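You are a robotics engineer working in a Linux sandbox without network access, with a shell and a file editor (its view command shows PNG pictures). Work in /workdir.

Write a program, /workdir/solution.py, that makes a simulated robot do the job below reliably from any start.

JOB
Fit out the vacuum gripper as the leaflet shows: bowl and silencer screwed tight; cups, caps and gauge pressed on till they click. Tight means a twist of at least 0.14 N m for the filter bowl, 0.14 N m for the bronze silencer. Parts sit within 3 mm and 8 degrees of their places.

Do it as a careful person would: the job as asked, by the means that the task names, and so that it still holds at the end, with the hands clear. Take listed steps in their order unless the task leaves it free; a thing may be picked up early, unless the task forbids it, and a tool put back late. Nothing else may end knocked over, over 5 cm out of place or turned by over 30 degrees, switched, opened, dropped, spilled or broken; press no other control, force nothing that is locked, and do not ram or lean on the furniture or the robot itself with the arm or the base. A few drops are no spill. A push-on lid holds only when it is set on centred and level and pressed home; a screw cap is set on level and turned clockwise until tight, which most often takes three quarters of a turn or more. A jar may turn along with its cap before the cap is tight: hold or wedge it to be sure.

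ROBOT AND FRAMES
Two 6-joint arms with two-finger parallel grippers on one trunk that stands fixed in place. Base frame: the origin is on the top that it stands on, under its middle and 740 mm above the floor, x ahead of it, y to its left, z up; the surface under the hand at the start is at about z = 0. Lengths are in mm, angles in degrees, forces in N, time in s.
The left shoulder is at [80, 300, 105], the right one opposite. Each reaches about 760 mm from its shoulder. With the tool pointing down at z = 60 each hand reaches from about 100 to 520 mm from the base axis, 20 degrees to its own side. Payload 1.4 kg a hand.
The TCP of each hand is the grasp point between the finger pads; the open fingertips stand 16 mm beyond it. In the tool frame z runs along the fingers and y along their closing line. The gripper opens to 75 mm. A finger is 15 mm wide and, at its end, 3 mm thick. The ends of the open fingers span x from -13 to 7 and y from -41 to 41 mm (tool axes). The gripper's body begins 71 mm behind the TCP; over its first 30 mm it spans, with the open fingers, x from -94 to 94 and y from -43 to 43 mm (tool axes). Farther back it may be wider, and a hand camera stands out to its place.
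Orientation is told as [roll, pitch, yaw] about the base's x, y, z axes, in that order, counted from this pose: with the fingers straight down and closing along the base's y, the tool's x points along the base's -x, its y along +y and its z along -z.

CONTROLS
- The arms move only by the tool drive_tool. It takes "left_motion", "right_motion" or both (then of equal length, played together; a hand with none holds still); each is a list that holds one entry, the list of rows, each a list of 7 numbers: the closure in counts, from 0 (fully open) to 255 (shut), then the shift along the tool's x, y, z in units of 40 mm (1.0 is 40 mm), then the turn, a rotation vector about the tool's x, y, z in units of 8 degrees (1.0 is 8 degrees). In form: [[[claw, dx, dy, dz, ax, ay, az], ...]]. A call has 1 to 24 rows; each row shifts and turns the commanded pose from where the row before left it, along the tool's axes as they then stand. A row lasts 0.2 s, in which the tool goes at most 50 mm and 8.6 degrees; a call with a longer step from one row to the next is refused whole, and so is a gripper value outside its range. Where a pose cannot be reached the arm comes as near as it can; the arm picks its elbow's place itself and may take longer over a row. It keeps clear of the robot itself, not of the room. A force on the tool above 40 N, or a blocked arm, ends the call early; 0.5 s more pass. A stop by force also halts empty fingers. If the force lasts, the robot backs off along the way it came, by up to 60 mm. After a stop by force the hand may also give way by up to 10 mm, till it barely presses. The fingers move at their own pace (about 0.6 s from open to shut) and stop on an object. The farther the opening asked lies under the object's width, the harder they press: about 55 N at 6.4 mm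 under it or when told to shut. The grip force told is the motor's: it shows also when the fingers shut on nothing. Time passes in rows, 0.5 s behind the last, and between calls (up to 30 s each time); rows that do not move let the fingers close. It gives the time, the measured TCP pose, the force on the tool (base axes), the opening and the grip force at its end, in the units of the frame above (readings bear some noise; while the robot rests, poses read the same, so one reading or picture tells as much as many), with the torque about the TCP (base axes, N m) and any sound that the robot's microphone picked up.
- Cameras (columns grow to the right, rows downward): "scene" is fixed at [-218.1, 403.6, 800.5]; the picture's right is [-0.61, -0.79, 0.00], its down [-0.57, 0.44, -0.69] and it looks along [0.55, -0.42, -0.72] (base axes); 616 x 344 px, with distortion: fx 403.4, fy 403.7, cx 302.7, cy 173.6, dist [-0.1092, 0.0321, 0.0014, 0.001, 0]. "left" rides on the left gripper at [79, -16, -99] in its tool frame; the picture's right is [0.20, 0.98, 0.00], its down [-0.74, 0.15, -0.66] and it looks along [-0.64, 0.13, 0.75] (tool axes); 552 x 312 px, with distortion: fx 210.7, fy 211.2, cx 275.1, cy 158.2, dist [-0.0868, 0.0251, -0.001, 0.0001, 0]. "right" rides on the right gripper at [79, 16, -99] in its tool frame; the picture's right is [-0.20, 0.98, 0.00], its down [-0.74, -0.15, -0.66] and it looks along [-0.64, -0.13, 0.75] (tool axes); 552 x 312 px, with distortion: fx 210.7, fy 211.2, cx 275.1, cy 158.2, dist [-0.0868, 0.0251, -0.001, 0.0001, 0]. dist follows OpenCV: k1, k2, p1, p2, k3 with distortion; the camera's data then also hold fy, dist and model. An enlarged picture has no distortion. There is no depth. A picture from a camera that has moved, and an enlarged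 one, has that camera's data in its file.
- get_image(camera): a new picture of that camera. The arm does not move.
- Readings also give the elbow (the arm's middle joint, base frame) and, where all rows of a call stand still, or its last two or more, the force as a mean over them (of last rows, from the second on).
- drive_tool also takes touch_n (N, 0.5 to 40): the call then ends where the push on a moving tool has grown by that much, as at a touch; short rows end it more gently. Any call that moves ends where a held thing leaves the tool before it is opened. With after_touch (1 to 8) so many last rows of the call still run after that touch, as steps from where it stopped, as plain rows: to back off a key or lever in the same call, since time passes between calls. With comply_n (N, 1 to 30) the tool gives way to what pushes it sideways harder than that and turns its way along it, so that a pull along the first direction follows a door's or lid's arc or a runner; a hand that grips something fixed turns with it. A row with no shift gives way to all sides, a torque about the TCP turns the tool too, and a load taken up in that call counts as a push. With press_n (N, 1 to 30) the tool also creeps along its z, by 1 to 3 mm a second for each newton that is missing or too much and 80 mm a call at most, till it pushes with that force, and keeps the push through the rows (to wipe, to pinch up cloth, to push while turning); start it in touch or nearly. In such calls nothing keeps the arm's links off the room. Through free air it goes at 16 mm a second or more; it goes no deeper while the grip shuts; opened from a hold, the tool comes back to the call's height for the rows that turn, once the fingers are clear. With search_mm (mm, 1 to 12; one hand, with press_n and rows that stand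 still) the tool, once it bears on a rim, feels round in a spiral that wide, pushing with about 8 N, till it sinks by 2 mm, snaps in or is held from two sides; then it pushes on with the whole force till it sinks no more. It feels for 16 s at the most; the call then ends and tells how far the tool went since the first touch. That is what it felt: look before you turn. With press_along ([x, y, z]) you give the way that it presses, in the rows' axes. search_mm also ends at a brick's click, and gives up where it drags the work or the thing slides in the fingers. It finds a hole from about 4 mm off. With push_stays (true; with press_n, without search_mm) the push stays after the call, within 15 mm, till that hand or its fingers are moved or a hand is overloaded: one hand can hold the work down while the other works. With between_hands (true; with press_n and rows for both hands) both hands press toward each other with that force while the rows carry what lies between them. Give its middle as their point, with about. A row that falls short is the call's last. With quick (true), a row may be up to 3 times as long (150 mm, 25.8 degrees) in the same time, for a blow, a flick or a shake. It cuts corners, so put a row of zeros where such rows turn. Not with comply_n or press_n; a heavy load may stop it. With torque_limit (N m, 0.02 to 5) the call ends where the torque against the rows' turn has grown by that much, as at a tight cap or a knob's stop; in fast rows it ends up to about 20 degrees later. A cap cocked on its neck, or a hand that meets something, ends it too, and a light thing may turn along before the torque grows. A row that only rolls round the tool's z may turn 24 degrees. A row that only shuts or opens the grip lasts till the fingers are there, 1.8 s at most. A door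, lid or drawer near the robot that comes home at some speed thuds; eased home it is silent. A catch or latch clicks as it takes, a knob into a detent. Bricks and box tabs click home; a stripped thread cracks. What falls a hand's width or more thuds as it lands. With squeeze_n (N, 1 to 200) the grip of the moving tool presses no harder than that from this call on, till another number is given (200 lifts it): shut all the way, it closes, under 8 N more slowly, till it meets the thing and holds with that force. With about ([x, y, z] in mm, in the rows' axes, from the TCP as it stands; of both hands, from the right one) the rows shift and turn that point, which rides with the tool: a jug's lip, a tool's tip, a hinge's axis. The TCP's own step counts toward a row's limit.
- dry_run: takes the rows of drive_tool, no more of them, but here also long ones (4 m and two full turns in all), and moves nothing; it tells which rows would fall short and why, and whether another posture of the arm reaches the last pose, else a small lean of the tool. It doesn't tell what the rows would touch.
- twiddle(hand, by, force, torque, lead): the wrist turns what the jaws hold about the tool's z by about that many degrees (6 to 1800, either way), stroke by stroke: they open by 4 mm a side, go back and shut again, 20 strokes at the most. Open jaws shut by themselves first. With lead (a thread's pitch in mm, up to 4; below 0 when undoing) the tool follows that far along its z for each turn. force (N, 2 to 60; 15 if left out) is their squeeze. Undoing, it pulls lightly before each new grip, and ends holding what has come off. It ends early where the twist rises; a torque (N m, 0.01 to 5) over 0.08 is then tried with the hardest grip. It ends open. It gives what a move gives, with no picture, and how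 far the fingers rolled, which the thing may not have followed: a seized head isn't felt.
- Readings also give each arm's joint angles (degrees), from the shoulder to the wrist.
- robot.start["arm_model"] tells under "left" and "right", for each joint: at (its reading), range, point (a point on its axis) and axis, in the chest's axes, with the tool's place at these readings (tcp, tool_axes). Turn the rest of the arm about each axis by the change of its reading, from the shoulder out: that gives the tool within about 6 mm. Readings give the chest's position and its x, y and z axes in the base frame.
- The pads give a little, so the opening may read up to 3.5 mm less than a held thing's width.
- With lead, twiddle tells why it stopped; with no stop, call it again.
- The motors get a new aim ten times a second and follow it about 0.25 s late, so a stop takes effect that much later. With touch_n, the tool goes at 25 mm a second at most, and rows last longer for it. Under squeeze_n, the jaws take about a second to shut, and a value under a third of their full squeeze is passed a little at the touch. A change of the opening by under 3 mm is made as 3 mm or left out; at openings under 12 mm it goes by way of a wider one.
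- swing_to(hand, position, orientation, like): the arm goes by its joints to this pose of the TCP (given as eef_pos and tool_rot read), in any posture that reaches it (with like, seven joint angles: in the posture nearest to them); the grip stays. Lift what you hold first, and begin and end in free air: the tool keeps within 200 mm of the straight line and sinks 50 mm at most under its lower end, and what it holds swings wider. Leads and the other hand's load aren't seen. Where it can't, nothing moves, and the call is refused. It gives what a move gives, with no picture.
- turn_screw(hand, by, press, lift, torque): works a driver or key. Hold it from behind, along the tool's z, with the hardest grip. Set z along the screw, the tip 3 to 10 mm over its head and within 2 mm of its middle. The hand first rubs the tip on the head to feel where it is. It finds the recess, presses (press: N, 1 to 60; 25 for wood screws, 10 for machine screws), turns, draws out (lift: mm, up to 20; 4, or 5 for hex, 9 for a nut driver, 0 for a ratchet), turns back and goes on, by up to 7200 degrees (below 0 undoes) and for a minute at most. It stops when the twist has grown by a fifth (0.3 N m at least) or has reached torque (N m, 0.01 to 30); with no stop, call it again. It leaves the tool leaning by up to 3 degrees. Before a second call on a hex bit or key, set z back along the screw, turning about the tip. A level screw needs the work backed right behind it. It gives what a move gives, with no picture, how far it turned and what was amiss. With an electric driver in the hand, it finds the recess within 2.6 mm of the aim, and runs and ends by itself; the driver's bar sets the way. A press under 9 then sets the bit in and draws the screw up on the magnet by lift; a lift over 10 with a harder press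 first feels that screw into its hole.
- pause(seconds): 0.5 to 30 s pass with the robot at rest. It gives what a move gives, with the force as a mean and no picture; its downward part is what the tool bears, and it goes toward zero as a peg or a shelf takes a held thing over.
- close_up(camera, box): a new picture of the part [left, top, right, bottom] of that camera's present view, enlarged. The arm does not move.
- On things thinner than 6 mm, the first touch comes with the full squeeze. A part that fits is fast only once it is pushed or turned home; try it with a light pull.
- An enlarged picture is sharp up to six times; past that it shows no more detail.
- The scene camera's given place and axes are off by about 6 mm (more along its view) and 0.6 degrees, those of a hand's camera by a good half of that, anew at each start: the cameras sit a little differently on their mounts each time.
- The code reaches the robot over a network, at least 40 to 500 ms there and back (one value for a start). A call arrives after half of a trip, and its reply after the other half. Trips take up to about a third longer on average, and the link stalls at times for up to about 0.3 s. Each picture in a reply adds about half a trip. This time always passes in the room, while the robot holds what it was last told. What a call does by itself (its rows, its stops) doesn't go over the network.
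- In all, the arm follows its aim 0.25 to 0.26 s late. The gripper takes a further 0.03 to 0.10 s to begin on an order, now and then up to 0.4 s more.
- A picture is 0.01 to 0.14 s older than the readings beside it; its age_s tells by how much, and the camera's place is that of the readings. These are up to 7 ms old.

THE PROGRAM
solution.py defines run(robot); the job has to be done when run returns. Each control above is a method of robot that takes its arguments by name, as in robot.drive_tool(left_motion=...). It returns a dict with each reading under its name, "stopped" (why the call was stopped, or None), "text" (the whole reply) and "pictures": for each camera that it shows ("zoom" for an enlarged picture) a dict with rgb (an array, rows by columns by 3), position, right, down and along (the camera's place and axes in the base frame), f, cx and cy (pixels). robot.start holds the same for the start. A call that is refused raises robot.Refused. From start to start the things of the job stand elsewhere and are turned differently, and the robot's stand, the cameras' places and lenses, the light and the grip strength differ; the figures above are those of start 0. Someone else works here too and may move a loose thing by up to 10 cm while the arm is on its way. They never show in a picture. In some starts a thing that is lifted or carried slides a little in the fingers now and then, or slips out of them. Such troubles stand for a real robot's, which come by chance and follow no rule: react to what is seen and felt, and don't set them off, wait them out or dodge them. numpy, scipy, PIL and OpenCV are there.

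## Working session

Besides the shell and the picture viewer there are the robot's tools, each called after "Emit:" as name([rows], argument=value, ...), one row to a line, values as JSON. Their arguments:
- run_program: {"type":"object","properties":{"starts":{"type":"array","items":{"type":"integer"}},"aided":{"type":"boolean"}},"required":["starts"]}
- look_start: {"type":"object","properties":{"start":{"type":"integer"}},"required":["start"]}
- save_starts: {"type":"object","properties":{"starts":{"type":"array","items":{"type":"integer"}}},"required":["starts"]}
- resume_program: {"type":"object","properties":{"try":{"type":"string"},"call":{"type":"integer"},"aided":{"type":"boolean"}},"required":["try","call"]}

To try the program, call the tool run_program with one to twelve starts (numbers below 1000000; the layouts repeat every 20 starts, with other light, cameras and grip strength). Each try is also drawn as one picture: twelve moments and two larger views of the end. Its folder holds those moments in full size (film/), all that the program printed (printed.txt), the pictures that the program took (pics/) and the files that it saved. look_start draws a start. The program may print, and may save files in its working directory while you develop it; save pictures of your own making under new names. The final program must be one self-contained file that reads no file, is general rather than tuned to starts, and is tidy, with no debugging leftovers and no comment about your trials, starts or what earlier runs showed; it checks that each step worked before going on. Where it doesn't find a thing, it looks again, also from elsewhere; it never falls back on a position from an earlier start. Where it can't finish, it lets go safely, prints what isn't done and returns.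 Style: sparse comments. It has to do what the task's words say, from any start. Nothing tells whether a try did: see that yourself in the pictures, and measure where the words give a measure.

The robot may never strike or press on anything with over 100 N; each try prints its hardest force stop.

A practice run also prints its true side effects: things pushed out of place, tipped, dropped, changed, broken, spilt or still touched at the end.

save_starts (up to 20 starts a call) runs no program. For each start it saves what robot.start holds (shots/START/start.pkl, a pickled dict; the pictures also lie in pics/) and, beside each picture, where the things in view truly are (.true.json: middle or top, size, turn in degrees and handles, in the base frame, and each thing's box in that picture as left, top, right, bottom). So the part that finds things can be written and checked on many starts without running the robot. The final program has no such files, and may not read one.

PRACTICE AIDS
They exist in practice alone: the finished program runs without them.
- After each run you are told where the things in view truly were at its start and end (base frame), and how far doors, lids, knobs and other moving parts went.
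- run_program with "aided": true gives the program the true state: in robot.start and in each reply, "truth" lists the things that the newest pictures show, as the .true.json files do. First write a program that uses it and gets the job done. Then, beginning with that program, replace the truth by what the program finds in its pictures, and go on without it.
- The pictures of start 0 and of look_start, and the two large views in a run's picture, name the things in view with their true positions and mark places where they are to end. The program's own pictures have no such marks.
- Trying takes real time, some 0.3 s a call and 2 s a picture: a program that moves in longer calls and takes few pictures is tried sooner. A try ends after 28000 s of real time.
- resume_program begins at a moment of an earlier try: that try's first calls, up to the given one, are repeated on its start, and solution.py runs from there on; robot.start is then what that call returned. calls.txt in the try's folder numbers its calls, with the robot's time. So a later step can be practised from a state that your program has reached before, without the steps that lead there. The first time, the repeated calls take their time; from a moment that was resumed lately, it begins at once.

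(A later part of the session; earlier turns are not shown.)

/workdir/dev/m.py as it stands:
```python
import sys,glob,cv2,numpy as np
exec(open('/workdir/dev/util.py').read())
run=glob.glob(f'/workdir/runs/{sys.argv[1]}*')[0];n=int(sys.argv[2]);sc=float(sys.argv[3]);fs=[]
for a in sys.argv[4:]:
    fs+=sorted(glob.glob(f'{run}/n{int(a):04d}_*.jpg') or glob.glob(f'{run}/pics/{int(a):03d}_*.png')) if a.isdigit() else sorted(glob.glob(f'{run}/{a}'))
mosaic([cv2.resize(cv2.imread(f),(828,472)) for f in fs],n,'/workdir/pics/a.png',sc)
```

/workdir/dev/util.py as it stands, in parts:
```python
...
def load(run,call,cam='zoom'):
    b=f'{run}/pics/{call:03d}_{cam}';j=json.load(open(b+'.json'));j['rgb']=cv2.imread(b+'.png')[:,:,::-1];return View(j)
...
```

View /workdir/runs/020_start41/film.png

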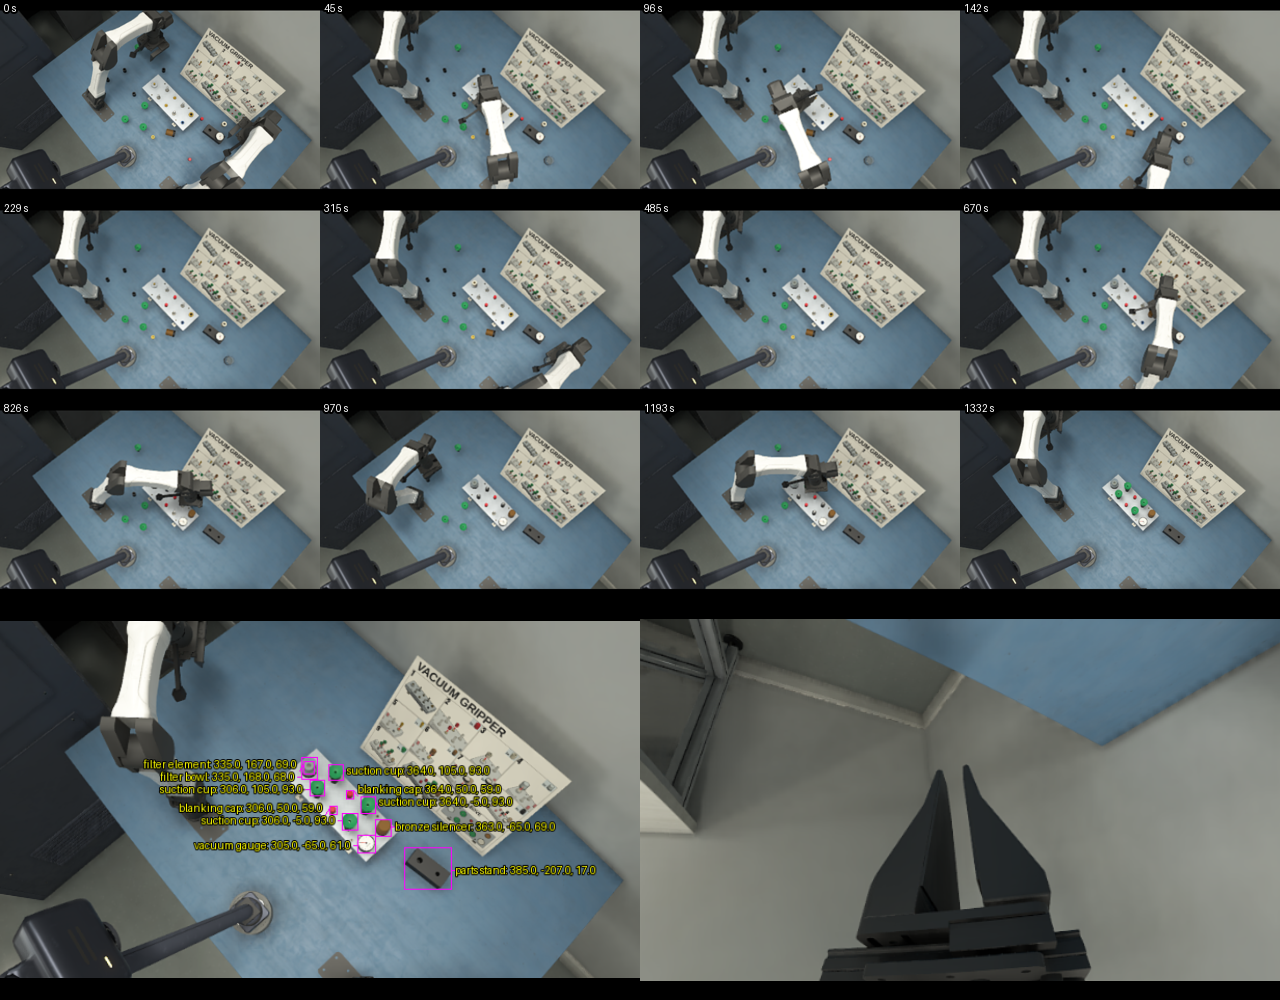

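```bash
cd /workdir && cut -c1-200 runs/020_start41/log.txt | tail -n +151; echo ======; cut -c1-200 runs/020_start43/log.txt | grep -v '^   held' | head -120
```

```text
saved 12 at call 840 t 1194.9
cup plan 10.9 left tilt 14 at [414.9 407.5  18.1] 840
      [843] manifold 0.00 0 [0. 0. 0. 0. 0. 0.]
   held 25.2 [ 0.5  0.1  0.1 -0.6  0.3 -0.1]
   held 30.9 [-0.6 -0.3  0.6  0.1  0.   0. ]
      [869] drive_tool: heard: snap
    home foot [ 0.6 -1.1 26. ] lean [-0.7  0.8] F [-3.5  3.7 17.1] tq [17.  9.  0.] lag [ 3.8  3.5 59.2] w 32.1 t 1234.3
   result [ 0.7  0.8 -0.9  0.1  0.5 -0. ]
saved 13 at call 874 t 1239.0
cup plan 9.4 left tilt 7 at [109.6 139.1  18.1] 874
   held 25.8 [ 1.  -0.1 -0.9 -0.7 -0.8 -0.1]
   held 29.1 [-0.8 -0.3  0.9  0.2 -0.1  0. ]
      [899] drive_tool: heard: snap
    home foot [-0.3 -0.8 28.4] lean [-0.9  0.7] F [ 0.7 -1.6 14.7] tq [32.  4. -1.] lag [ 2.   2.9 36.9] w 32.1 t 1273.4
   result [-0.1 -0.2 -0.   0.   0.4  0. ]
saved 14 at call 904 t 1277.6
cup plan 12.1 left tilt 0 at [230.6 126.3  18. ] 904
   held 25.8 [ 0.7 -0.9 -0.7 -1.9 -0.9 -0. ]
   held 30.0 [-0.8 -0.7  1.1 -0.5  0.   0. ]
      [935] drive_tool: heard: snap
    home foot [-0.1  0.6 26.6] lean [-0.8  0.7] F [-1.8 -0.2 16.8] tq [36. 19.  3.] lag [ 5.3  4.7 48.4] w 32.1 t 1319.1
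   result [-0.1 -0.9  1.2 -0.2  0.6  0. ]
saved 15 at call 940 t 1323.7
======
manifold [386.  40.  -3.] 0.875
leaflet [572.  42.   0.   0.   0.   0.] 0.9375
      [38] manifold 0.54 38 [-0.1 -1.5 -1.6 -0.2 -0.   0. ]
      [49] manifold 0.39 73 [-7.5  6.5 -5.4  0.8  0.7 -0. ]
missing []
saved 0 at call 62 t 101.5
cap plan 19.3 right tilt 21 at [ 405.  -340.5    9. ] 62
      [68] manifold 0.00 0 [0. 0. 0. 0. 0. 0.]
      [92] drive_tool: heard: snap
    home foot [-0.5  0.1  3.1] lean [-0.6 -0.6] F [1.2 1.1 9.6] tq [-9. 13. -1.] lag [-1.8 -1.  25. ] w 14.8 t 154.4
   result [-0.   0.2 -1.  -0.2  0.3  0. ]
saved 1 at call 97 t 159.0
cap plan 17.6 right tilt 14 at [528.3 -95.2   9. ] 97
      [100] manifold 0.00 0 [0. 0. 0. 0. 0. 0.]
   blocked [ 0.9  0.8 14.8]
      [138] drive_tool: heard: snap
    home foot [-0.9  1.1  3.6] lean [-0.4 -0.5] F [ 2.5  3.3 10.7] tq [-8.  8.  2.] lag [-2.2  1.2 22.6] w 14.8 t 210.8
   result [ 0.9 -0.3 -0.3  0.2  0.5  0. ]
saved 2 at call 143 t 215.3
filter element plan 46.2 left tilt 48 at [287.6 309.4  12. ] 143
      [148] loose 0.27 59 [ 12.7 -12.4 -17.9  -8.2   0.2  -0. ]
filter element: it is no longer where it was 148
filter element plan 46.2 left tilt 48 at [224.  145.9  12. ] 157
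      [160] loose 0.16 34 [-6.8  7.6 27.5  1.1 -0.  -0. ]
filter element: it is no longer where it was 160
filter element plan 74.2 left tilt 0 at [259.6 197.1  12. ] 185
      [188] loose 0.36 62 [-1.6 13.5 25.8  7.2 -0.  -0. ]
filter element: it is no longer where it was 188
filter element plan 42.0 left tilt 30 at [179.9 108.4  12. ] 196
      [200] manifold 0.00 0 [0. 0. 0. 0. 0. 0.]
      [200] loose 0.50 72 [-1.1  9.5 20.  -2.  -0.   0. ]
      [203] loose 0.26 33 [-5.7  6.4  5.4 -0.3 -0.   0. ]
filter element: it is not between the fingers 203
filter element: it cannot be grasped 219
filter element plan 28.1 right tilt 0 at [ 222.7 -271.2   13. ] 232
      [235] manifold 0.38 5 [-0.1 -2.2 -4.5 -0.3  0.2 -0.1]
   set down 24.5 [140. -20.   0.] 0 241
filter element plan 10.3 left tilt 7 at [140.1 -19.9  13. ] 252
    home foot [ 0.1 -0.6 11. ] lean [-0.3  0.2] F [ 1.9 -1.   4. ] tq [ 4. 11.  0.] lag [-1.3 -1.3  4.1] w 23.2 t 443.1
   result [0.3 0.4 0.2 0.1 0.4 0. ]
saved 3 at call 286 t 447.0
filter bowl plan 23.9 left tilt 0 at [ 299.7 -114.9   22.1] 286
    stroke -230 total 230 foot [-0.3  0.9  4.5] lean [-0.1 -0.2] F [ 1.  -0.2  6.8] tq [-13.  15.   6.] lag [-3.3 -0.6  9.9] w 39.9 t 504.8
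    stroke -235 total 465 foot [-0.1  1.2  2.7] lean [-0.  -0.5] F [-0.3  0.1  1.5] tq [-34. -34.   4.] lag [-2.6 -0.8  1.1] w 39.5 t 527.9
    stroke -235 total 700 foot [-1.  -0.   1.1] lean [-0.2  0.2] F [3.7 0.  1.5] tq [-25.  17.   5.] lag [-2.6 -0.2  0.7] w 39.1 t 552.1
    stroke -235 total 935 foot [-0.1  0.6  0.7] lean [0.1 0.1] F [-0.3 -0.1  2.2] tq [-44. -28.   1.] lag [-2.6 -1.5  1.6] w 39.1 t 576.2
      [357] drive_tool: stopped in row 21 (left hand): the torque grew by the amount asked; the commanded pose is now the measured one
    stroke -235 total 1080 foot [-1.7  0.5  0.2] lean [0.1 1.1] F [-0.8  1.1  0.2] tq [ -4.  22. -22.] lag [0. 0. 0.] w 39.9 t 597.1
      twist 0.2116875639969005
      twist 0.8538689571889411
    home foot [-1.5 -1.1  0.3] lean [-0.   1.1] F [ 6.3 -4.3  2.5] tq [33.  7. 85.] lag [ 0.  -1.2  0.4] w 39.9 t 600.6
   result [-0.5  0.3  0.4 -0.1  0.1 -0. ]
saved 4 at call 364 t 605.0
cartridge plan 25.8 right tilt 14 at [ 534.7 -306.4   21.5] 364
      [369] manifold 0.00 0 [0. 0. 0. 0. 0. 0.]
    home foot [  0.5   0.9 -17.5] lean [-0.2 -0. ] F [2.8 2.1 2.9] tq [-2.  3.  0.] lag [ 4.   3.9 -0.3] w 15.6 t 655.0
   result [-0.3  1.  -1.3 -0.6  1.  -0. ]
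saved 5 at call 406 t 659.0
silencer plan 87.5 right tilt 0 at [ 384.1 -220.5   15.7] 406
      [409] manifold 0.00 0 [0. 0. 0. 0. 0. 0.]
      [415] drive_tool: stopped in row 5 (right hand): the held thing left the tool; the commanded pose is now the measured one
silencer: it is not in the fingers 415
silencer plan 87.5 right tilt 0 at [ 381.8 -217.    15.7] 424
      [427] manifold 0.00 0 [0. 0. 0. 0. 0. 0.]
   set down 80.9 [ 303.9 -202.2   15.7] 90 435
silencer plan 53.9 left tilt 48 at [ 300.3 -180.4   15.7] 446
   set down 39.9 [120.  60.   0.] 0 458
silencer plan 25.0 right tilt 14 at [119.6  58.9  22.5] 468
      [474] manifold 0.39 16 [-3.8  0.3 -8.2 -0.3  0.8  0.2]
      [482] drive_tool: stopped in row 5 (right hand): the held thing left the tool; the commanded pose is now the measured one
silencer: stopped on the way 482
silencer plan 59.5 left tilt 36 at [117.2  67.9  15.7] 491
   set down 46.0 [143.   42.5   2.7] 10 502
silencer: no free way 502
   set down 46.0 [143.   42.5   2.7] 10 506
silencer: no free way 506
   set down 46.0 [143.   42.5   2.7] 10 510
silencer: no free way 510
   set down 46.0 [143.   42.5   2.7] 10 512
silencer: no free way 512
   set down 46.0 [143.   42.5   2.7] 10 514
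silencer: no free way 514
   set down 46.0 [143.   42.5   2.7] 10 516
silencer: no free way 516
   set down 46.0 [143.   42.5   2.7] 10 518
silencer: no free way 518
   set down 46.0 [143.   42.5   2.7] 10 520
silencer: no free way 520
Traceback (most recent call last):
  File "solution.py", line 1550, in run
    try: main(robot)
         ~~~~^^^^^^^
  File "solution.py", line 1560, in main
    b=Bench(robot);b.prepare();print('missing',[k and k.name for k in b.missing()]);save(b,'0');b.work()
                                                                                                ~~~~~~^^
  File "solution.py", line 1503, in work
    self.install(kind, np.array(place))
    ~~~~~~~~~~~~^^^^^^^^^^^^^^^^^^^^^^^
  File "solution.py", line 1488, in install
    raise Trouble(f'gave up on the {kind.name}')
<run_path>.Trouble: gave up on the silencer
```

```bash
cd /workdir && cut -c1-170 runs/020_start59/log.txt | grep -v '^   held\|^saved\|heard: snap'; cat runs/020_start59/printed.txt | tail -5; ls runs/020_start59 | grep -v '^[nv]0'
```

```text
manifold [346.  40.   3.] 0.734375
      [8] manifold 0.51 569 [-1.3 11.1  0.1 -2.9 -0.8 -1.9]
      [22] manifold 0.45 487 [-31.4 -20.6  -7.8  -2.6   1.9  -0.5]
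      [25] manifold 0.38 470 [-24.8 -18.8  -9.5  -1.4   4.3  -3.3]
leaflet [548.   18.    0.    0.    0.    1.5] 0.9
      [35] manifold 0.34 86 [16.4  2.7  0.1  0.1 -0.9 -0.5]
      [46] manifold 0.37 42 [11.8  7.1 -7.8  0.9 -0.9  0.3]
missing []
cap plan 15.0 right tilt 14 at [148.9 -45.3   9. ] 83
    home foot [-0.8  0.5  3.5] lean [-0.5 -0.6] F [0.9 0.5 9.3] tq [-5.  6.  2.] lag [-0.7  0.8 21.8] w 14.8 t 168.5
   result [ 0.1 -0.1 -1.   0.1  0.6 -0. ]
cap plan 23.3 left tilt 0 at [271.9  25.9   9. ] 112
    home foot [-0.6 -0.7  3.7] lean [-0.2  0.3] F [ 2.8 -3.8  6.5] tq [ 2. -3. -8.] lag [-0.7 -0.7 12.9] w 14.6 t 217.2
   result [-0.8 -0.9 -0.7 -0.8 -1.1  0. ]
filter element plan 17.2 right tilt 21 at [ 366.2 -238.6   13. ] 145
   blocked [-0.6  0.8 24.1]
    home foot [-0.4 -0.4 10.8] lean [0.1 0.1] F [1.9 2.1 1.7] tq [-2.  6.  1.] lag [-0.4 -1.2  0.9] w 22.7 t 276.4
   result [ 0.  -0.3  1.   0.   0.2 -0. ]
filter bowl plan 32.9 right tilt 14 at [ 516.1 -399.3   22.1] 188
      [191] manifold 0.00 0 [0. 0. 0. 0. 0. 0.]
   set down 29.0 [140. -20.   0.] 0 198
filter bowl plan 16.7 left tilt 7 at [140.1 -20.   22.1] 210
    stroke -150 total 150 foot [0.3 0.2 5.5] lean [-0.1 -0. ] F [ 0.5 -1.   8.1] tq [-3. 19.  6.] lag [-0.7 -1.4 11.7] w 40.0 t 368.3
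    stroke -230 total 380 foot [-0.5 -0.2  3.2] lean [0.5 0. ] F [ 0.4 -0.2  1.9] tq [-44. -41.   4.] lag [ 0.1 -0.4  2.6] w 39.2 t 391.9
    stroke -230 total 610 foot [0.4 0.2 1.9] lean [0.2 0.1] F [-1.1  1.   0.8] tq [-6.  9.  9.] lag [1.6 0.1 3.1] w 39.8 t 418.4
    stroke -230 total 840 foot [-0.3  0.2  1.3] lean [ 0.3 -0.3] F [ 0.4 -0.2  1. ] tq [-36.  -6.   3.] lag [-1.8  0.9  3.3] w 39.8 t 444.5
    stroke -230 total 1070 foot [ 0.1 -0.3  0.7] lean [0.5 0. ] F [-0.1 -1.   3. ] tq [-34. -31.  10.] lag [0.2 0.2 3.7] w 39.2 t 470.4
      [293] drive_tool: stopped in row 3 (left hand): the torque grew by the amount asked; the commanded pose is now the measured one
    stroke -235 total 1083 foot [ 0.8 -0.4  0.8] lean [-0.5  0.2] F [ 0.   0.6 -0.7] tq [ -2.  -2. -25.] lag [0. 0. 0.] w 39.8 t 487.1
      twist 0.2514730815199068
      twist 0.5056162184473687
    home foot [ 0.4 -2.   1.5] lean [-0.2  0.4] F [ 2.1 -1.5 -0.1] tq [-3.  3. 51.] lag [ 0.2 -0.3 -0.1] w 39.8 t 490.8
   result [-0.5 -0.2 -0.1  0.2  0.   0. ]
cartridge plan 20.2 right tilt 7 at [ 214.4 -178.1   21.5] 300
    home foot [  0.1   0.9 -17.6] lean [-0.1 -0.2] F [-0.5 -0.6  2.5] tq [-2.  3.  0.] lag [0.9 0.  3.1] w 15.7 t 535.9
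   result [-0.1 -0.1 -0.5 -0.4  0.6 -0. ]
silencer plan 44.0 right tilt 24 at [ 317.2 -355.    15.7] 333
      [336] manifold 0.00 0 [0. 0. 0. 0. 0. 0.]
      [341] drive_tool: stopped in row 5 (right hand): the held thing left the tool; the commanded pose is now the measured one
silencer: it is not in the fingers 341
      [349] manifold 0.32 273 [11.1  4.1 -1.1  0.1 -0.8 -0.7]
silencer plan 45.5 right tilt 24 at [ 261.4 -333.5   15.7] 350
      [353] manifold 0.00 0 [0. 0. 0. 0. 0. 0.]
   set down 35.9 [ 317.  -382.5    2.7] 10 361
silencer plan 14.0 right tilt 0 at [ 321.2 -378.5   22.5] 372
      [375] manifold 0.00 0 [0. 0. 0. 0. 0. 0.]
    stroke -230 total 230 foot [0.2 1.5 4.6] lean [-0.1 -0.6] F [2.  0.9 4.1] tq [-11.  -4.   6.] lag [-0.5  1.1  5.5] w 30.5 t 649.4
    stroke -235 total 465 foot [-0.2  0.4  1.9] lean [ 0.6 -0.5] F [2.5 0.9 0.9] tq [ -1. -12.   3.] lag [ 0.4 -0.9  0.4] w 30.5 t 674.5
    stroke -235 total 700 foot [-0.5 -0.3 -0.8] lean [ 0.6 -0.6] F [-2.3 -2.1  0.1] tq [  5. -24.   2.] lag [-0.4 -0.1  1. ] w 30.8 t 698.2
    stroke -235 total 935 foot [-1.6 -0.8 -1.1] lean [ 1.5 -0.9] F [0.9 0.9 2. ] tq [-7.  2.  1.] lag [-1.9 -0.8  1.7] w 31.1 t 722.1
      [440] drive_tool: stopped in row 23 (right hand): the torque grew by the amount asked; the commanded pose is now the measured one
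    stroke -235 total 1085 foot [ 0.1 -0.6 -0. ] lean [0.9 1.1] F [-2.5 -0.7 -0.4] tq [-20.  -6. -24.] lag [0. 0. 0.] w 30.5 t 744.3
      twist 0.2510733190533326
      twist 0.44996656309503075
    home foot [ 0.3 -0.9 -0.3] lean [1.1 1. ] F [1.3 1.5 0.8] tq [-1.  3. 45.] lag [ 0.6 -0.5  0. ] w 30.2 t 747.9
      [446] manifold 0.53 405 [-1.4 -0.6 -1.2 -0.1  0.3  0.2]
   result [-1.2 -0.3  0.7 -0.2  0.1 -0. ]
gauge plan 15.7 right tilt 0 at [ 459.4 -248.5   38. ] 447
    home foot [-0.1  0.5 -2.2] lean [-0.7 -0.6] F [ 0.1 -1.2 17.4] tq [-10.  -4.   1.] lag [ 1.6 -2.9 33.6] w 38.6 t 793.5
   result [-0.5  0.4  0.  -0.  -0.3  0. ]
sleeve plan 13.7 left tilt 14 at [372.  217.   12.8] 479
    home foot [0.5 0.  5. ] lean [-0.2  0.1] F [-1.   0.5  0.7] tq [ 1. -2.  1.] lag [ 3.3 -3.2  3.6] w 17.9 t 844.2
   result [ 0.2 -1.2 -2.5 -0.1  0.2  0. ]
sleeve plan 15.3 right tilt 14 at [189.1 168.9  12.8] 514
    home foot [-0.2  0.5  5. ] lean [ 0.  -0.2] F [ 0.2 -0.2  1. ] tq [ 3.  6. -1.] lag [1.7 2.1 4.1] w 17.1 t 898.8
   result [ 0.6  0.8 -1.8 -0.   0.  -0. ]
sleeve plan 14.4 left tilt 14 at [504.1 162.3  12.8] 550
      [555] manifold 0.00 0 [0. 0. 0. 0. 0. 0.]
    home foot [1.  0.  3.3] lean [-0.2  0.2] F [-3.   3.1 -0.9] tq [6. 2. 4.] lag [ 4.  -5.   3.9] w 17.4 t 947.9
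   result [ 0.1 -1.6 -1.5 -0.2  0.  -0. ]
sleeve plan 18.1 right tilt 0 at [258.7  66.3  12.1] 585
    home foot [-0.1  0.1  4.8] lean [-0.1 -0.2] F [-0.5 -0.1 -0.5] tq [ 2. -1.  1.] lag [ 1.4 -0.2  2.5] w 17.9 t 1004.1
   result [-0.2  0.5 -0.8  0.   0.5 -0. ]
cup plan 10.9 left tilt 14 at [192.5 104.7  20.2] 623
    no click foot [ 1.7 -3.2 20.6] lean [-0.3  0.1] F [-7.5  5.3 29.3] tq [-36. -37.  -3.] lag [ 5.8 -8.3 74.9] w 31.9 t 1071.2
cup: it does not click 662
   set down 24.3 [140.  20.   0.] 0 666
cup plan 11.2 left tilt 14 at [139.3  19.5  18.1] 676
      [679] manifold 0.51 66 [-5.1  0.5 -8.1  0.   0.9  0. ]
    home foot [ 1.4 -1.5 27.3] lean [-0.8  0.7] F [-5.1  3.6 18.4] tq [-17. -28.   0.] lag [ 2.1 -6.2 48.4] w 32.2 t 1132.6
   result [ 0.   0.3 -1.3  0.1  0.3  0. ]
cup plan 14.1 right tilt 21 at [136.6 185.5  22.3] 709
      [715] manifold 0.00 0 [0. 0. 0. 0. 0. 0.]
    no click foot [ 32.5  23.1 -19. ] lean [ 0.1 -0.2] F [ 1.  -2.6 25.4] tq [45. 27.  9.] lag [46.3 32.5 72.3] w 31.9 t 1215.0
cup: it does not click 758
   set down 24.0 [180.  20.   0.] 0 762
      [765] held 0.24 52 [ 1.5 -0.2  0.2  0.1 -1.8  0. ]
cup plan 10.8 right tilt 14 at [180.9  21.5  18.1] 775
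      [778] loose 0.28 56 [-25.1   5.7  -3.5  -0.   -0.1  -0. ]
cup: it is no longer where it was 778
cup plan 14.9 left tilt 21 at [481.5 261.4  18.1] 782
      [787] manifold 0.00 0 [0. 0. 0. 0. 0. 0.]
    home foot [-0.9 -0.7 28.3] lean [-0.7  0.7] F [-7.5  7.9 15.4] tq [ -4. -25.   1.] lag [ 1.4 -3.3 52.6] w 31.9 t 1298.1
   result [-0.3 -0.1 -0.6 -0.1  0.4  0. ]
cup plan 14.4 left tilt 14 at [465.3  42.6  18.1] 817
    home foot [ 0.1  0.  29.4] lean [-0.8  0.7] F [-0.1  0.8 15. ] tq [ 20. -11.   7.] lag [ 0.9 -2.9 27.6] w 32.2 t 1342.8
   result [ 0.6  0.2 -0.8  0.1  0.2  0. ]
cup plan 36.2 left tilt 47 at [164.7  -5.   15.6] 852
    home foot [ 1.7  2.1 27.1] lean [-1.7 -0.3] F [-7.1  2.2 13.9] tq [37.  0.  3.] lag [ 3.5 -2.2 50.3] w 31.9 t 1409.7
   result [0.  0.  1.6 0.3 0.3 0. ]
done calls 892 t 1425.8 cpu 158
calls.txt
film
film.png
log.pkl
log.txt
pics
printed.txt
solution.py
state_0.pkl
state_1.pkl
state_10.pkl
state_11.pkl
state_12.pkl
state_13.pkl
state_14.pkl
state_15.pkl
state_2.pkl
state_3.pkl
state_4.pkl
state_5.pkl
state_6.pkl
state_7.pkl
state_8.pkl
state_9.pkl
```

```bash
cd /workdir && ls runs/020_start59 | grep '^n0[67]' | awk -F'[n_]' '$2>=620 && $2<=780' | tr '\n' ' '; sed -n '/^cup plan 10.9/,/^cup plan 14.9/p' runs/020_start59/log.txt | cut -c1-150 | grep held; python3 dev/m.py 020_start59 4 .58 $(ls runs/020_start59 | grep '^n0[67]' | awk -F'[n_]' '$2>=709 && $2<=758')
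```

```text
n0622_manifold.jpg n0623_placed.jpg n0629_loose.jpg n0629_manifold.jpg n0632_loose.jpg n0636_held.jpg n0639_held.jpg n0640_manifold.jpg n0642_manifold.jpg n0669_held.jpg n0679_loose.jpg n0679_manifold.jpg n0681_loose.jpg n0684_held.jpg n0687_held.jpg n0688_manifold.jpg n0690_manifold.jpg n0708_manifold.jpg n0709_placed.jpg n0715_loose.jpg n0715_manifold.jpg n0718_loose.jpg n0722_held.jpg n0725_held.jpg n0726_manifold.jpg n0728_manifold.jpg n0765_held.jpg n0778_loose.jpg n0778_manifold.jpg    held 25.8 [ 0.4 -0.1 -0.5 -0.6 -0.1 -0.1]
   held 25.8 [ 0.1  0.  -0.1 -0.   0.  -0. ]
   held 31.9 [-5.3  0.   1.9  0.6  7.1  0.2]
   held 25.2 [ 0.7 -0.2 -0.5 -0.5 -0.3 -0.1]
   held 25.2 [ 0.1 -0.1 -0.  -0.2 -0.  -0. ]
   held 26.3 [ 1.4 -0.1 -0.3 -0.4 -1.  -0.2]
   held 26.3 [ 0.2  0.1 -0.2  0.1  0.1  0. ]
      [765] held 0.24 52 [ 1.5 -0.2  0.2  0.1 -1.8  0. ]
   held 31.9 [ 0.  0.  0.  0. -0. -0.]
```

View /workdir/pics/a.png

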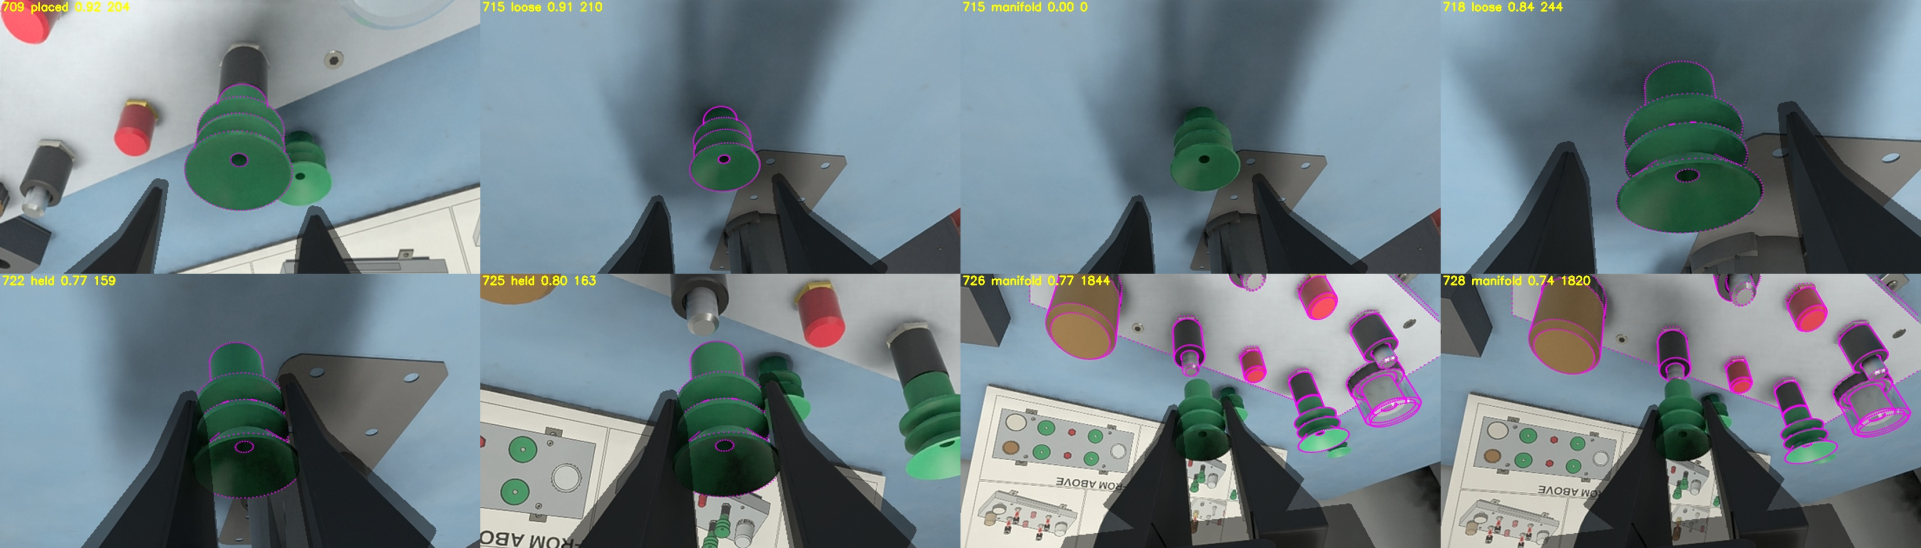

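```bash
cd /workdir && cat > dev/l3.py <<'E'
import pickle,sys,glob,numpy as np
np.set_printoptions(suppress=True,linewidth=200,precision=1)
run=glob.glob(f'/workdir/runs/{sys.argv[1]}*')[0];L=pickle.load(open(run+'/log.pkl','rb'));off=int(sys.argv[4]) if len(sys.argv)>4 else 0
for i,(n,k,r) in enumerate(L,1+off):
    if int(sys.argv[2])<=i<=int(sys.argv[3]):
        side='left' if 'left_motion' in k or k.get('camera')=='left' else 'right'
        if n=='drive_tool':
            rows=np.array(k[side+'_motion'][0]);o={a:b for a,b in k.items() if 'motion' not in a}
            print(i,side[0],len(rows),(rows[:,1:].sum(0)*[40,40,40,8,8,8]),o or '',np.array(r[side+'_eef_pos']),np.array(r[side+'_tool_rot']),'F',np.array(r[side+'_wrist_force']),'w',r[side+'_width'],r[side+'_grip_force'],r['stopped'] or '','SNAP'*('heard' in r['text']))
        else: print(i,n,r['text'][:200] if n=='dry_run' else '')
E
python3 dev/l3.py 020_start59 640 663; python3 dev/l3.py 020_start59 726 759
```

```text
640 close_up 
641 l 4 [ 2.7  0.3 13.3  0.2  0.5 -0. ]  [366.4  68.2 120.6] [  1.1 -10.4 -38.3] F [ 0.6 -0.3  0.7] w 25.8 8.4  
642 close_up 
643 l 2 [ 0.4  0.1  2.4  0.1  0.2 -0. ]  [366.   68.2 119.2] [  1.  -10.2 -38.3] F [ 0.1 -0.3  0.3] w 25.8 7.9  
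644 l 2 [ 0.2  0.3  2.5  0.1  0.1 -0. ]  [367.6  67.6 116.5] [  1.  -10.3 -38.2] F [ 0.2 -0.7  1.4] w 25.8 8.0  
645 l 2 [ 1.2 -0.1  2.3  0.   0.2 -0. ]  [367.1  68.  113.5] [  1.  -10.2 -38.2] F [ 1.9 -1.2  2. ] w 25.8 8.6  
646 l 2 [ 0.8 -0.1  2.4  0.   0.1 -0. ]  [367.2  68.  113.3] [  1.  -10.1 -38.2] F [ 0.1 -1.5  2.6] w 25.8 8.4  
647 l 2 [ 0.9 -0.1  2.4  0.   0.1 -0. ]  [367.1  68.  113. ] [  0.7 -10.5 -38.2] F [-0.1 -0.8  2.2] w 25.8 8.1  
648 l 3 [ 1.3 -0.2  7.8 -0.1  0.3  0. ]  [369.7  65.9 111.2] [  0.8 -11.5 -38.2] F [ 2.7 -2.6  7.1] w 25.8 8.7  
649 l 3 [ 1.1 -0.2  7.6 -0.1  0.9  0. ]  [370.3  65.6 102.7] [  0.7 -11.  -38.3] F [-4.7  1.7  2.5] w 32.2 15.8  
650 l 1 [ 0.  0.  0. -0.  0. -0.] {'squeeze_n': 50} [370.   65.1 102.9] [  0.8 -11.  -38.3] F [-2.   1.2  3. ] w 31.9 48.5  
651 l 3 [ 1.2 -0.2  7.7 -0.1  0.6  0. ]  [370.   65.3 102.3] [  0.8 -11.  -38.3] F [-1.3  0.9  7.1] w 31.9 48.1  
652 l 3 [ 1.2 -0.2  7.7 -0.1  0.6  0. ]  [369.9  65.  101.5] [  0.8 -11.  -38.3] F [-1.4  0.9  9.9] w 31.9 48.4  
653 l 3 [ 1.2 -0.2  7.7 -0.1  0.6  0. ]  [369.8  64.9 100.7] [  0.9 -11.1 -38.4] F [-0.4  0.5 14.6] w 31.9 47.8  
654 l 3 [ 1.2 -0.2  7.7 -0.   0.7  0. ]  [369.7  64.8 100.3] [  0.9 -11.3 -38.4] F [-0.9  0.7 17.4] w 31.9 48.0  
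655 l 3 [ 1.2 -0.2  7.6 -0.   0.8  0. ]  [369.7  64.9 100. ] [  0.9 -11.2 -38.4] F [-3.   3.3 18.2] w 31.9 48.4  
656 l 3 [ 1.2 -0.2  7.7 -0.   0.7  0. ]  [369.6  64.7  99.8] [  0.9 -11.1 -38.4] F [-4.2  2.9 22.2] w 31.9 47.9  
657 l 3 [ 1.2 -0.2  7.7 -0.   0.7  0. ]  [369.  64.  97.] [  0.9 -10.6 -38.5] F [-4.2  3.8 24.1] w 31.9 48.2  
658 l 3 [ 0.9 -0.1  5.5 -0.   0.4  0. ]  [369.   65.   95.7] [  0.9 -10.5 -38.4] F [-3.3  3.6 25.9] w 31.9 47.9  
659 l 2 [ 0.5 -0.1  3.5 -0.   0.3  0. ]  [368.9  64.   95.8] [  0.9 -10.6 -38.5] F [-6.8  4.6 26.8] w 31.9 48.2  
660 l 2 [ 0.3 -0.1  2.4 -0.   0.4  0. ]  [368.4  65.6  94.4] [  0.9 -10.3 -38.4] F [-4.4  3.7 28.6] w 31.9 48.5  
661 l 2 [ 0.4 -0.1  2.4 -0.   0.2  0. ]  [368.3  65.5  94.3] [  1.  -10.2 -38.4] F [-4.5  2.9 29.4] w 31.9 48.2  
662 l 2 [ 0.4 -0.   2.4  0.   0.1 -0. ]  [368.1  65.3  94.2] [  1.  -10.3 -38.4] F [-7.5  5.3 29.3] w 31.9 47.4  
663 l 1 [ 0.  0. -0. -0.  0. -0.]  [368.2  65.4  94.2] [  1.  -10.3 -38.4] F [-5.3  4.5 29.7] w 31.9 48.1  
726 close_up 
727 r 3 [ 3.9 -2.4  8.8  0.2  0.1 -0.1]  [365.8 -61.  118.5] [  0.  -18.3  40.2] F [3.8 2.5 2.3] w 26.3 8.0  
728 close_up 
729 r 2 [-0.1 -0.4  1.   0.1  0.  -0. ]  [365.8 -61.  116.9] [  0.1 -18.2  40.1] F [ 1.9  1.  -0.8] w 26.3 8.0  
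730 r 2 [-0.5 -0.4 -0.1  0.2 -0.  -0.1]  [365.9 -60.9 117. ] [  0.1 -18.2  40.1] F [-0.8  0.1 -0.8] w 26.3 7.9  
731 r 2 [-0.4 -0.4 -0.   0.2 -0.  -0.1]  [367.4 -61.3 118.9] [ -0.4 -18.4  40.2] F [-1.7 -0.9 -0.7] w 26.3 7.7  
732 r 2 [ 0.6  0.5  1.  -0.1  0.1  0. ]  [367.2 -60.9 118.9] [ -0.4 -18.4  40.3] F [-0.2 -0.9 -0.2] w 26.3 7.4  
733 r 2 [ 1.1  0.2  2.3 -0.1  0.1  0. ]  [367.3 -60.4 116.9] [ -0.4 -18.5  40.3] F [0.2 0.3 0.6] w 26.3 7.6  
734 r 2 [ 1.3 -0.   2.2 -0.1  0.1  0. ]  [366.7 -61.2 113.3] [ -0.3 -18.3  40.3] F [2.5 1.6 2.6] w 26.3 8.1  
735 r 2 [ 0.8  0.1  2.4 -0.   0.   0. ]  [367.2 -61.  112.8] [ -0.3 -18.4  40.2] F [1.4 1.6 3.6] w 26.3 7.5  
736 r 2 [ 1.1  0.2  2.3 -0.   0.1  0. ]  [368.  -59.9 112.9] [ -0.4 -19.   40.3] F [1.2 1.2 3.3] w 26.3 7.2  
737 r 2 [ 1.8  0.   1.9 -0.1  0.4  0. ]  [368.2 -60.3 112.8] [ -0.3 -19.1  40.2] F [0.4 0.6 3.5] w 26.3 8.0  
738 r 3 [ 2.4  0.   7.5 -0.   0.5  0. ]  [370.5 -57.8 110.8] [ -0.3 -20.   40.2] F [1.8 0.5 5.4] w 26.3 7.8  
739 r 3 [ 2.2  0.   7.4 -0.   1.   0. ]  [372.6 -56.6 110. ] [ -0.3 -20.3  40.3] F [-0.9 -0.7  5.7] w 26.3 7.9  
740 r 2 [ 1.   0.   4.1 -0.   1.2  0. ]  [377.9 -52.7 107.7] [ -0.3 -20.5  40.3] F [-1.3 -0.1  5.1] w 26.3 7.8  
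741 r 1 [ 0.  0. -0.  0.  0.  0.] {'squeeze_n': 50} [378.  -51.7 104.4] [ -0.3 -20.1  40.3] F [-1.4  0.4  4.3] w 31.9 51.4  
742 r 3 [ 2.2  0.   7.5 -0.   1.1  0. ]  [378.1 -51.8 103.3] [ -0.2 -20.   40.3] F [-1.3 -1.   8.6] w 32.2 51.2  
743 r 3 [ 2.2  0.   7.5  0.   1.  -0. ]  [377.6 -50.8 102.2] [ -0.3 -19.6  40.4] F [-0.6  0.  11.3] w 32.2 50.7  
744 r 3 [ 2.3  0.   7.5 -0.   0.8  0. ]  [377.9 -51.3 101.5] [ -0.3 -19.4  40.3] F [-2.  -1.  13.7] w 32.2 51.4  
745 r 3 [ 2.3  0.   7.5 -0.   0.7  0. ]  [378.7 -51.  100.6] [ -0.2 -19.6  40.2] F [-1.  -0.5 17.7] w 32.2 50.8  
746 r 3 [ 2.3  0.   7.5  0.   0.8 -0. ]  [379.7 -50.1 100.1] [ -0.3 -19.7  40.3] F [-3.4 -2.5 18.7] w 32.2 50.1  
747 r 3 [ 2.3  0.   7.5 -0.   0.9  0. ]  [382.  -48.6  98.3] [ -0.4 -20.1  40.4] F [-3.  -2.7 21.9] w 32.2 51.3  
748 r 3 [ 1.5  0.   5.4 -0.1  1.1  0. ]  [388.6 -44.5  92.7] [ -0.5 -20.6  40.4] F [-2.8 -2.6 19.9] w 32.2 51.0  
749 r 3 [ 1.4 -0.   5.4 -0.1  1.4  0. ]  [400.1 -37.9  59.8] [ -0.5 -19.7  40.1] F [-0.6 -0.9  7.3] w 31.9 51.1  
750 r 3 [ 2.3  0.   7.5 -0.1  0.8  0. ]  [399.5 -37.4  59.5] [ -0.4 -19.6  40.1] F [ 1.7  0.3 11.8] w 31.9 50.8  
751 r 3 [ 2.3  0.   7.5 -0.1  0.8  0. ]  [399.5 -37.3  59.3] [ -0.2 -19.7  40. ] F [ 1.5  0.  15. ] w 31.9 50.7  
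752 r 3 [ 2.3  0.   7.5  0.   0.8 -0. ]  [399.9 -37.2  59.1] [  0.  -19.6  40. ] F [ 1.2 -0.7 18. ] w 31.9 50.4  
753 r 3 [ 2.3  0.1  7.5  0.1  0.8 -0.1]  [399.6 -37.2  57.9] [  0.1 -19.6  39.9] F [ 0.8 -0.9 20.6] w 31.9 51.2  
754 r 2 [ 1.3  0.1  4.7  0.2  0.8 -0.1]  [399.8 -37.2  57.9] [  0.1 -19.5  39.9] F [-0.9 -2.4 22.8] w 31.9 50.6  
755 r 2 [ 0.5  0.1  2.5  0.2  0.7 -0.1]  [399. -38.  57.] [  0.2 -18.6  39.9] F [-0.1 -2.2 24.3] w 31.9 51.1  
756 r 2 [ 0.7  0.1  2.3  0.2  0.2 -0.1]  [399.3 -37.6  56. ] [  0.1 -18.5  39.9] F [-1.2 -3.1 24.8] w 31.9 50.7  
757 r 2 [ 0.7  0.1  2.4  0.2  0.1 -0.1]  [398.8 -37.9  54. ] [  0.  -18.2  39.9] F [-0.3 -3.8 24.5] w 31.9 51.5  
758 r 2 [ 0.8  0.1  2.4  0.1 -0.1 -0. ]  [398.9 -37.8  54.1] [  0.  -18.3  39.9] F [ 1.  -2.6 25.4] w 31.9 50.9  
759 l 1 [ 0.  0. -0.  0. -0.  0.]  [266.3 507.5 222.2] [  0.5 -24.8  45.2] F [ 0.4  0.6 -0.3] w 47.0 0.1  
```

```bash
cd /workdir && python3 dev/l3.py 020_start59 688 706 | cut -c1-150; python3 dev/l3.py 020_start41 816 836| cut -c1-150;  python3 dev/l3.py 020_start41 846 870| cut -c1-150; python3 dev/m.py 020_start59 4 .58 636 639 640 642 669 684 687 690
```

```text
688 close_up 
689 l 4 [ 2.2  1.4 10.3 -0.1  0.2  0. ]  [366.2  67.4 121.3] [  1.   -9.8 -38.6] F [ 1.  -0.1  0.5] w 25.2 10.0  
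690 close_up 
691 l 2 [ 0.   0.9  1.3 -0.1  0.1  0. ]  [366.8  68.2 121. ] [  1.   -9.7 -38.6] F [ 0.2 -1.7  0.8] w 25.2 9.7  
692 l 2 [ 0.3  0.1  2.5 -0.1  0.1  0. ]  [366.7  68.8 119.4] [  1.2  -9.6 -38.6] F [-0.9  1.5  0.3] w 25.2 9.4  
693 l 2 [-0.  -0.1  2.5  0.   0.  -0. ]  [367.4  68.5 118.5] [  1.2  -9.7 -38.6] F [ 0.7 -0.2  0.7] w 25.2 8.8  
694 l 2 [ 0.4 -0.3  2.4  0.   0.1 -0. ]  [367.5  68.  115.8] [  1.2  -9.6 -38.6] F [-1.2 -0.7  0.5] w 25.2 9.0  
695 l 2 [ 0.7 -0.1  2.4  0.   0.  -0. ]  [367.3  67.6 114.5] [  1.1  -9.7 -38.6] F [ 1.6 -1.1  2.1] w 25.2 9.6  
696 l 2 [ 0.7  0.2  2.4 -0.   0.1  0. ]  [367.4  67.8 114. ] [  1.1 -10.  -38.6] F [ 2.  -1.8  4.2] w 25.2 9.4  
697 l 3 [ 1.3 -0.2  7.8 -0.   0.2  0. ]  [368.6  67.5 104.4] [  1.1 -10.1 -38.6] F [ 0.9 -0.8  3. ] w 32.2 15.5  
698 l 1 [ 0.  0.  0. -0. -0. -0.] {'squeeze_n': 50} [368.5  67.5 104.3] [  1.1 -10.1 -38.6] F [ 0.4 -0.7  2.6] w 32.2 49.2  
699 l 3 [ 2.3 -0.3  7.6 -0.   0.3  0. ]  [368.1  66.8 103.8] [  1.2 -10.5 -38.7] F [ 2.2 -1.9  6.5] w 32.2 48.4  
700 l 3 [ 1.2 -0.2  7.7  0.   0.5  0. ]  [368.6  67.  103.4] [  1.2 -10.8 -38.6] F [ 0.3 -0.7  8.6] w 32.2 48.3  
701 l 3 [ 1.1 -0.2  7.7  0.   0.7  0. ]  [368.5  67.2 103.1] [  1.2 -10.8 -38.6] F [ 1.  -2.4 13. ] w 32.2 49.2  
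702 l 3 [ 1.1 -0.2  7.7  0.   0.7  0. ]  [368.5  67.2 102.8] [  1.2 -11.  -38.6] F [-1.  -0.2 14.1] w 32.2 49.0  
703 l 3 [ 1.1 -0.2  7.6  0.   0.8  0. ]  [368.5  67.2 102.6] [  1.2 -11.1 -38.6] F [-2.6  0.7 16.2] w 32.2 48.9  
704 l 3 [ 1.  -0.2  7.6  0.   0.9  0. ]  [368.1  67.1 101.8] [  1.1 -10.7 -38.6] F [-5.1  3.6 18.4] w 32.2 48.6  SNAP
705 l 6 [ -9.    0.8 -46.9   0.2  -5.1  -1.2]  [368.2  67.2 103. ] [  0.8 -10.9 -38.1] F [ 0.3 -0.4 -0.1] w 32.2 48.3  
706 l 1 [ 0.  0.  0.  0. -0. -0.] {'squeeze_n': 200} [368.4  67.4 102.8] [  0.8 -10.9 -38. ] F [-0.1 -0.9  0.4] w 47.0 0.0  
816 l 1 [ 0. -0.  0.  0.  0. -0.] {'squeeze_n': 12} [149.7  43.6  32.7] [ -0.7  -9.  -68.5] F [ 0.7 -1.7  1.6] w 28.8 4.9  
817 l 5 [ -4.9  -0.4 -29.8   0.   -0.    0. ]  [148.7  44.2  59.5] [ -0.7  -8.6 -68.6] F [ 0.9  0.2 -1.4] w 25.8 7.9  
818 close_up 
819 dry_run every row is in reach
820 l 13 [-89.3 213.7 -53.7  -8.5  -0.1 -30.5]  [360.2 102.9 134.5] [  1.8  -9.4 -37.4] F [-3.1  2.  -1.6] w 25.8 7.5  
821 close_up 
822 close_up 
823 l 4 [ 1.   0.9 12.6 -0.4  0.3  0.1]  [362.1 102.  124.1] [  2.2  -9.4 -37.3] F [-0.4  0.3 -0.1] w 25.8 8.3  
824 close_up 
825 l 2 [ 0.9  0.1  2.4 -0.1  0.3  0. ]  [362.  102.1 121.6] [  2.2  -9.1 -37.3] F [0.1 0.2 0.3] w 25.8 8.1  
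826 l 2 [ 0.5  0.2  0.7 -0.1  0.1  0. ]  [361.9 103.3 119.3] [  2.5  -8.8 -37.3] F [-0.2 -0.5  1.4] w 25.8 8.5  
827 l 2 [-0.3 -0.4 -0.8  0.  -0.  -0. ]  [361.8 102.6 119.3] [  2.5  -8.8 -37.4] F [ 0.1 -0.8  0.1] w 25.8 8.4  
828 l 2 [ 0.4 -0.1  2.5  0.  -0.  -0. ]  [361.7 103.  117.2] [  2.5  -8.7 -37.4] F [ 0.8 -0.5  0.4] w 25.8 7.7  
829 l 2 [ 0.2 -0.3  2.5  0.  -0.1 -0. ]  [362.  102.8 116.5] [  2.4  -8.7 -37.3] F [ 1.8 -1.7  2.8] w 25.8 8.3  
830 l 2 [ 0.4 -0.3  2.5 -0.  -0.1 -0. ]  [361.5 102.5 116. ] [  2.4  -9.4 -37.4] F [ 1.7 -1.2  3.8] w 25.8 8.4  
831 l 3 [ 1.1 -0.4  7.9 -0.   0.3  0. ]  [361.9 102.2 105.8] [  2.4  -8.9 -37.4] F [-1.9  2.2  1.4] w 32.4 12.6  
832 l 1 [ 0.  0.  0. -0. -0.  0.] {'squeeze_n': 50} [362.  102.4 105.9] [  2.4  -9.  -37.4] F [-0.3 -0.3  3.5] w 32.1 49.7  
833 l 3 [ 1.4 -0.3  7.9 -0.   0.1  0. ]  [362.1 102.8 105.6] [  2.4  -9.4 -37.3] F [ 2.5 -2.   8.2] w 32.1 50.1  
834 l 3 [ 1.1 -0.4  7.9 -0.   0.3  0. ]  [361.7 102.4 105.1] [  2.5  -9.8 -37.4] F [ 2.  -1.1 10.1] w 32.1 49.4  
835 l 3 [ 1.1 -0.3  8.   0.   0.6  0. ]  [361.7 102.3 103.7] [  2.5 -10.  -37.4] F [ 1.9 -1.3 14.3] w 32.1 48.9  SNAP
836 l 4 [ -3.6   1.1 -23.7  -0.   -2.8  -0.8]  [362.  102.5 105.2] [  2.5 -10.2 -37.2] F [ 3.4 -1.6  3.8] w 32.1 49.8  
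846 close_up 
847 l 1 [ 0.  0.  0. -0.  0. -0.] {'squeeze_n': 12} [420.9 400.3  28.7] [ -1.4 -15.8  11.4] F [4.  1.  1.3] w 29.4 12.6  
848 l 5 [ -8.2  -0.7 -29.   -0.   -0.    0. ]  [419.2 400.6  53.5] [ -1.4 -15.3  11.4] F [-0.1 -2.  -1.2] w 25.2 9.7  
849 close_up 
850 dry_run every row is in reach
851 l 18 [ -84.4 -436.8  -47.8   15.5    0.2   56.7]  [361.6  -9.4 129.6] [ -0.8 -15.9 -47.6] F [-4.1  3.4 -2.7] w 30.9 26.1  
852 close_up 
853 close_up 
854 l 3 [ 2.9  1.2  7.1  0.2 -0.3 -0. ]  [360.8  -8.9 122.9] [ -0.8 -16.1 -47.6] F [ 2.1 -1.2  0.5] w 32.7 11.7  
855 close_up 
856 l 2 [ 0.4  1.   0.7  0.2 -0.3 -0. ]  [360.9  -8.  122.4] [ -0.7 -16.5 -47.5] F [ 1.9 -2.1  0.5] w 32.7 12.0  
857 l 2 [ 0.5  0.4  2.4  0.3 -0.  -0.1]  [361.4  -6.7 120.1] [ -1.1 -16.5 -47.3] F [ 1.4 -1.9  0.8] w 32.7 11.8  
858 l 2 [ 0.1 -0.3  2.6  0.  -0.  -0. ]  [361.4  -6.3 118. ] [ -1.1 -16.5 -47.3] F [ 0.8 -2.1  0.2] w 32.7 12.2  
859 l 2 [-0.1 -0.5  2.6  0.  -0.  -0. ]  [362.2  -7.2 117. ] [ -1.1 -16.8 -47.3] F [ 0.3 -2.6  0.7] w 32.7 11.8  
860 l 2 [ 0.6 -0.5  2.4  0.   0.2 -0. ]  [362.1  -7.9 116.1] [ -1.1 -16.9 -47.3] F [ 1.5 -0.6  1.4] w 32.7 11.7  
861 l 2 [ 0.9 -0.1  2.4  0.   0.2 -0. ]  [361.8  -7.8 112.4] [ -1.1 -16.8 -47.3] F [ 1.  -1.6  0.5] w 32.7 11.8  
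862 l 1 [ 0.  0.  0.  0.  0. -0.] {'squeeze_n': 50} [361.9  -8.  113.1] [ -1.4 -16.8 -47.3] F [-1.8  1.4 -0.9] w 32.1 48.7  
863 l 3 [ 2.3  0.1  7.7 -0.1  0.2  0. ]  [361.5  -8.2 107.3] [ -1.3 -16.6 -47.4] F [ 0.1 -0.6 -0.1] w 32.1 49.1  
864 l 3 [ 2.2  0.1  7.7 -0.1  0.   0. ]  [362.   -7.8 106.9] [ -1.3 -17.  -47.3] F [ 1.  -3.   6.9] w 32.1 48.7  
865 l 3 [ 2.1  0.1  7.7 -0.1  0.3  0. ]  [361.9  -8.3 106.5] [ -1.3 -17.7 -47.3] F [ 1.3 -2.   9.5] w 32.1 48.6  
866 l 3 [ 2.1  0.1  7.8 -0.1  0.7  0. ]  [361.7  -8.4 105.9] [ -1.2 -17.7 -47.3] F [-2.3  0.6  9.3] w 32.1 48.6  
867 l 3 [ 2.1  0.1  7.8 -0.   0.7 -0. ]  [361.   -9.4 105.3] [ -1.2 -17.7 -47.5] F [-3.   3.2 10.5] w 32.1 49.0  
868 l 3 [ 2.1  0.1  7.8 -0.   0.7 -0. ]  [361.8  -8.6 104.7] [ -1.2 -17.7 -47.3] F [-3.1  2.2 14. ] w 32.1 48.7  
869 l 3 [ 2.1  0.1  7.8 -0.   0.7 -0. ]  [362.1  -8.8 103.4] [ -1.2 -17.6 -47.4] F [-3.5  3.7 17.1] w 32.1 49.4  SNAP
870 l 6 [-12.5   0.8 -48.2   0.1  -4.6  -0.7]  [362.6  -8.3 106.4] [ -1.2 -17.8 -47.2] F [-1.8  0.7  0.2] w 32.1 48.9  
```

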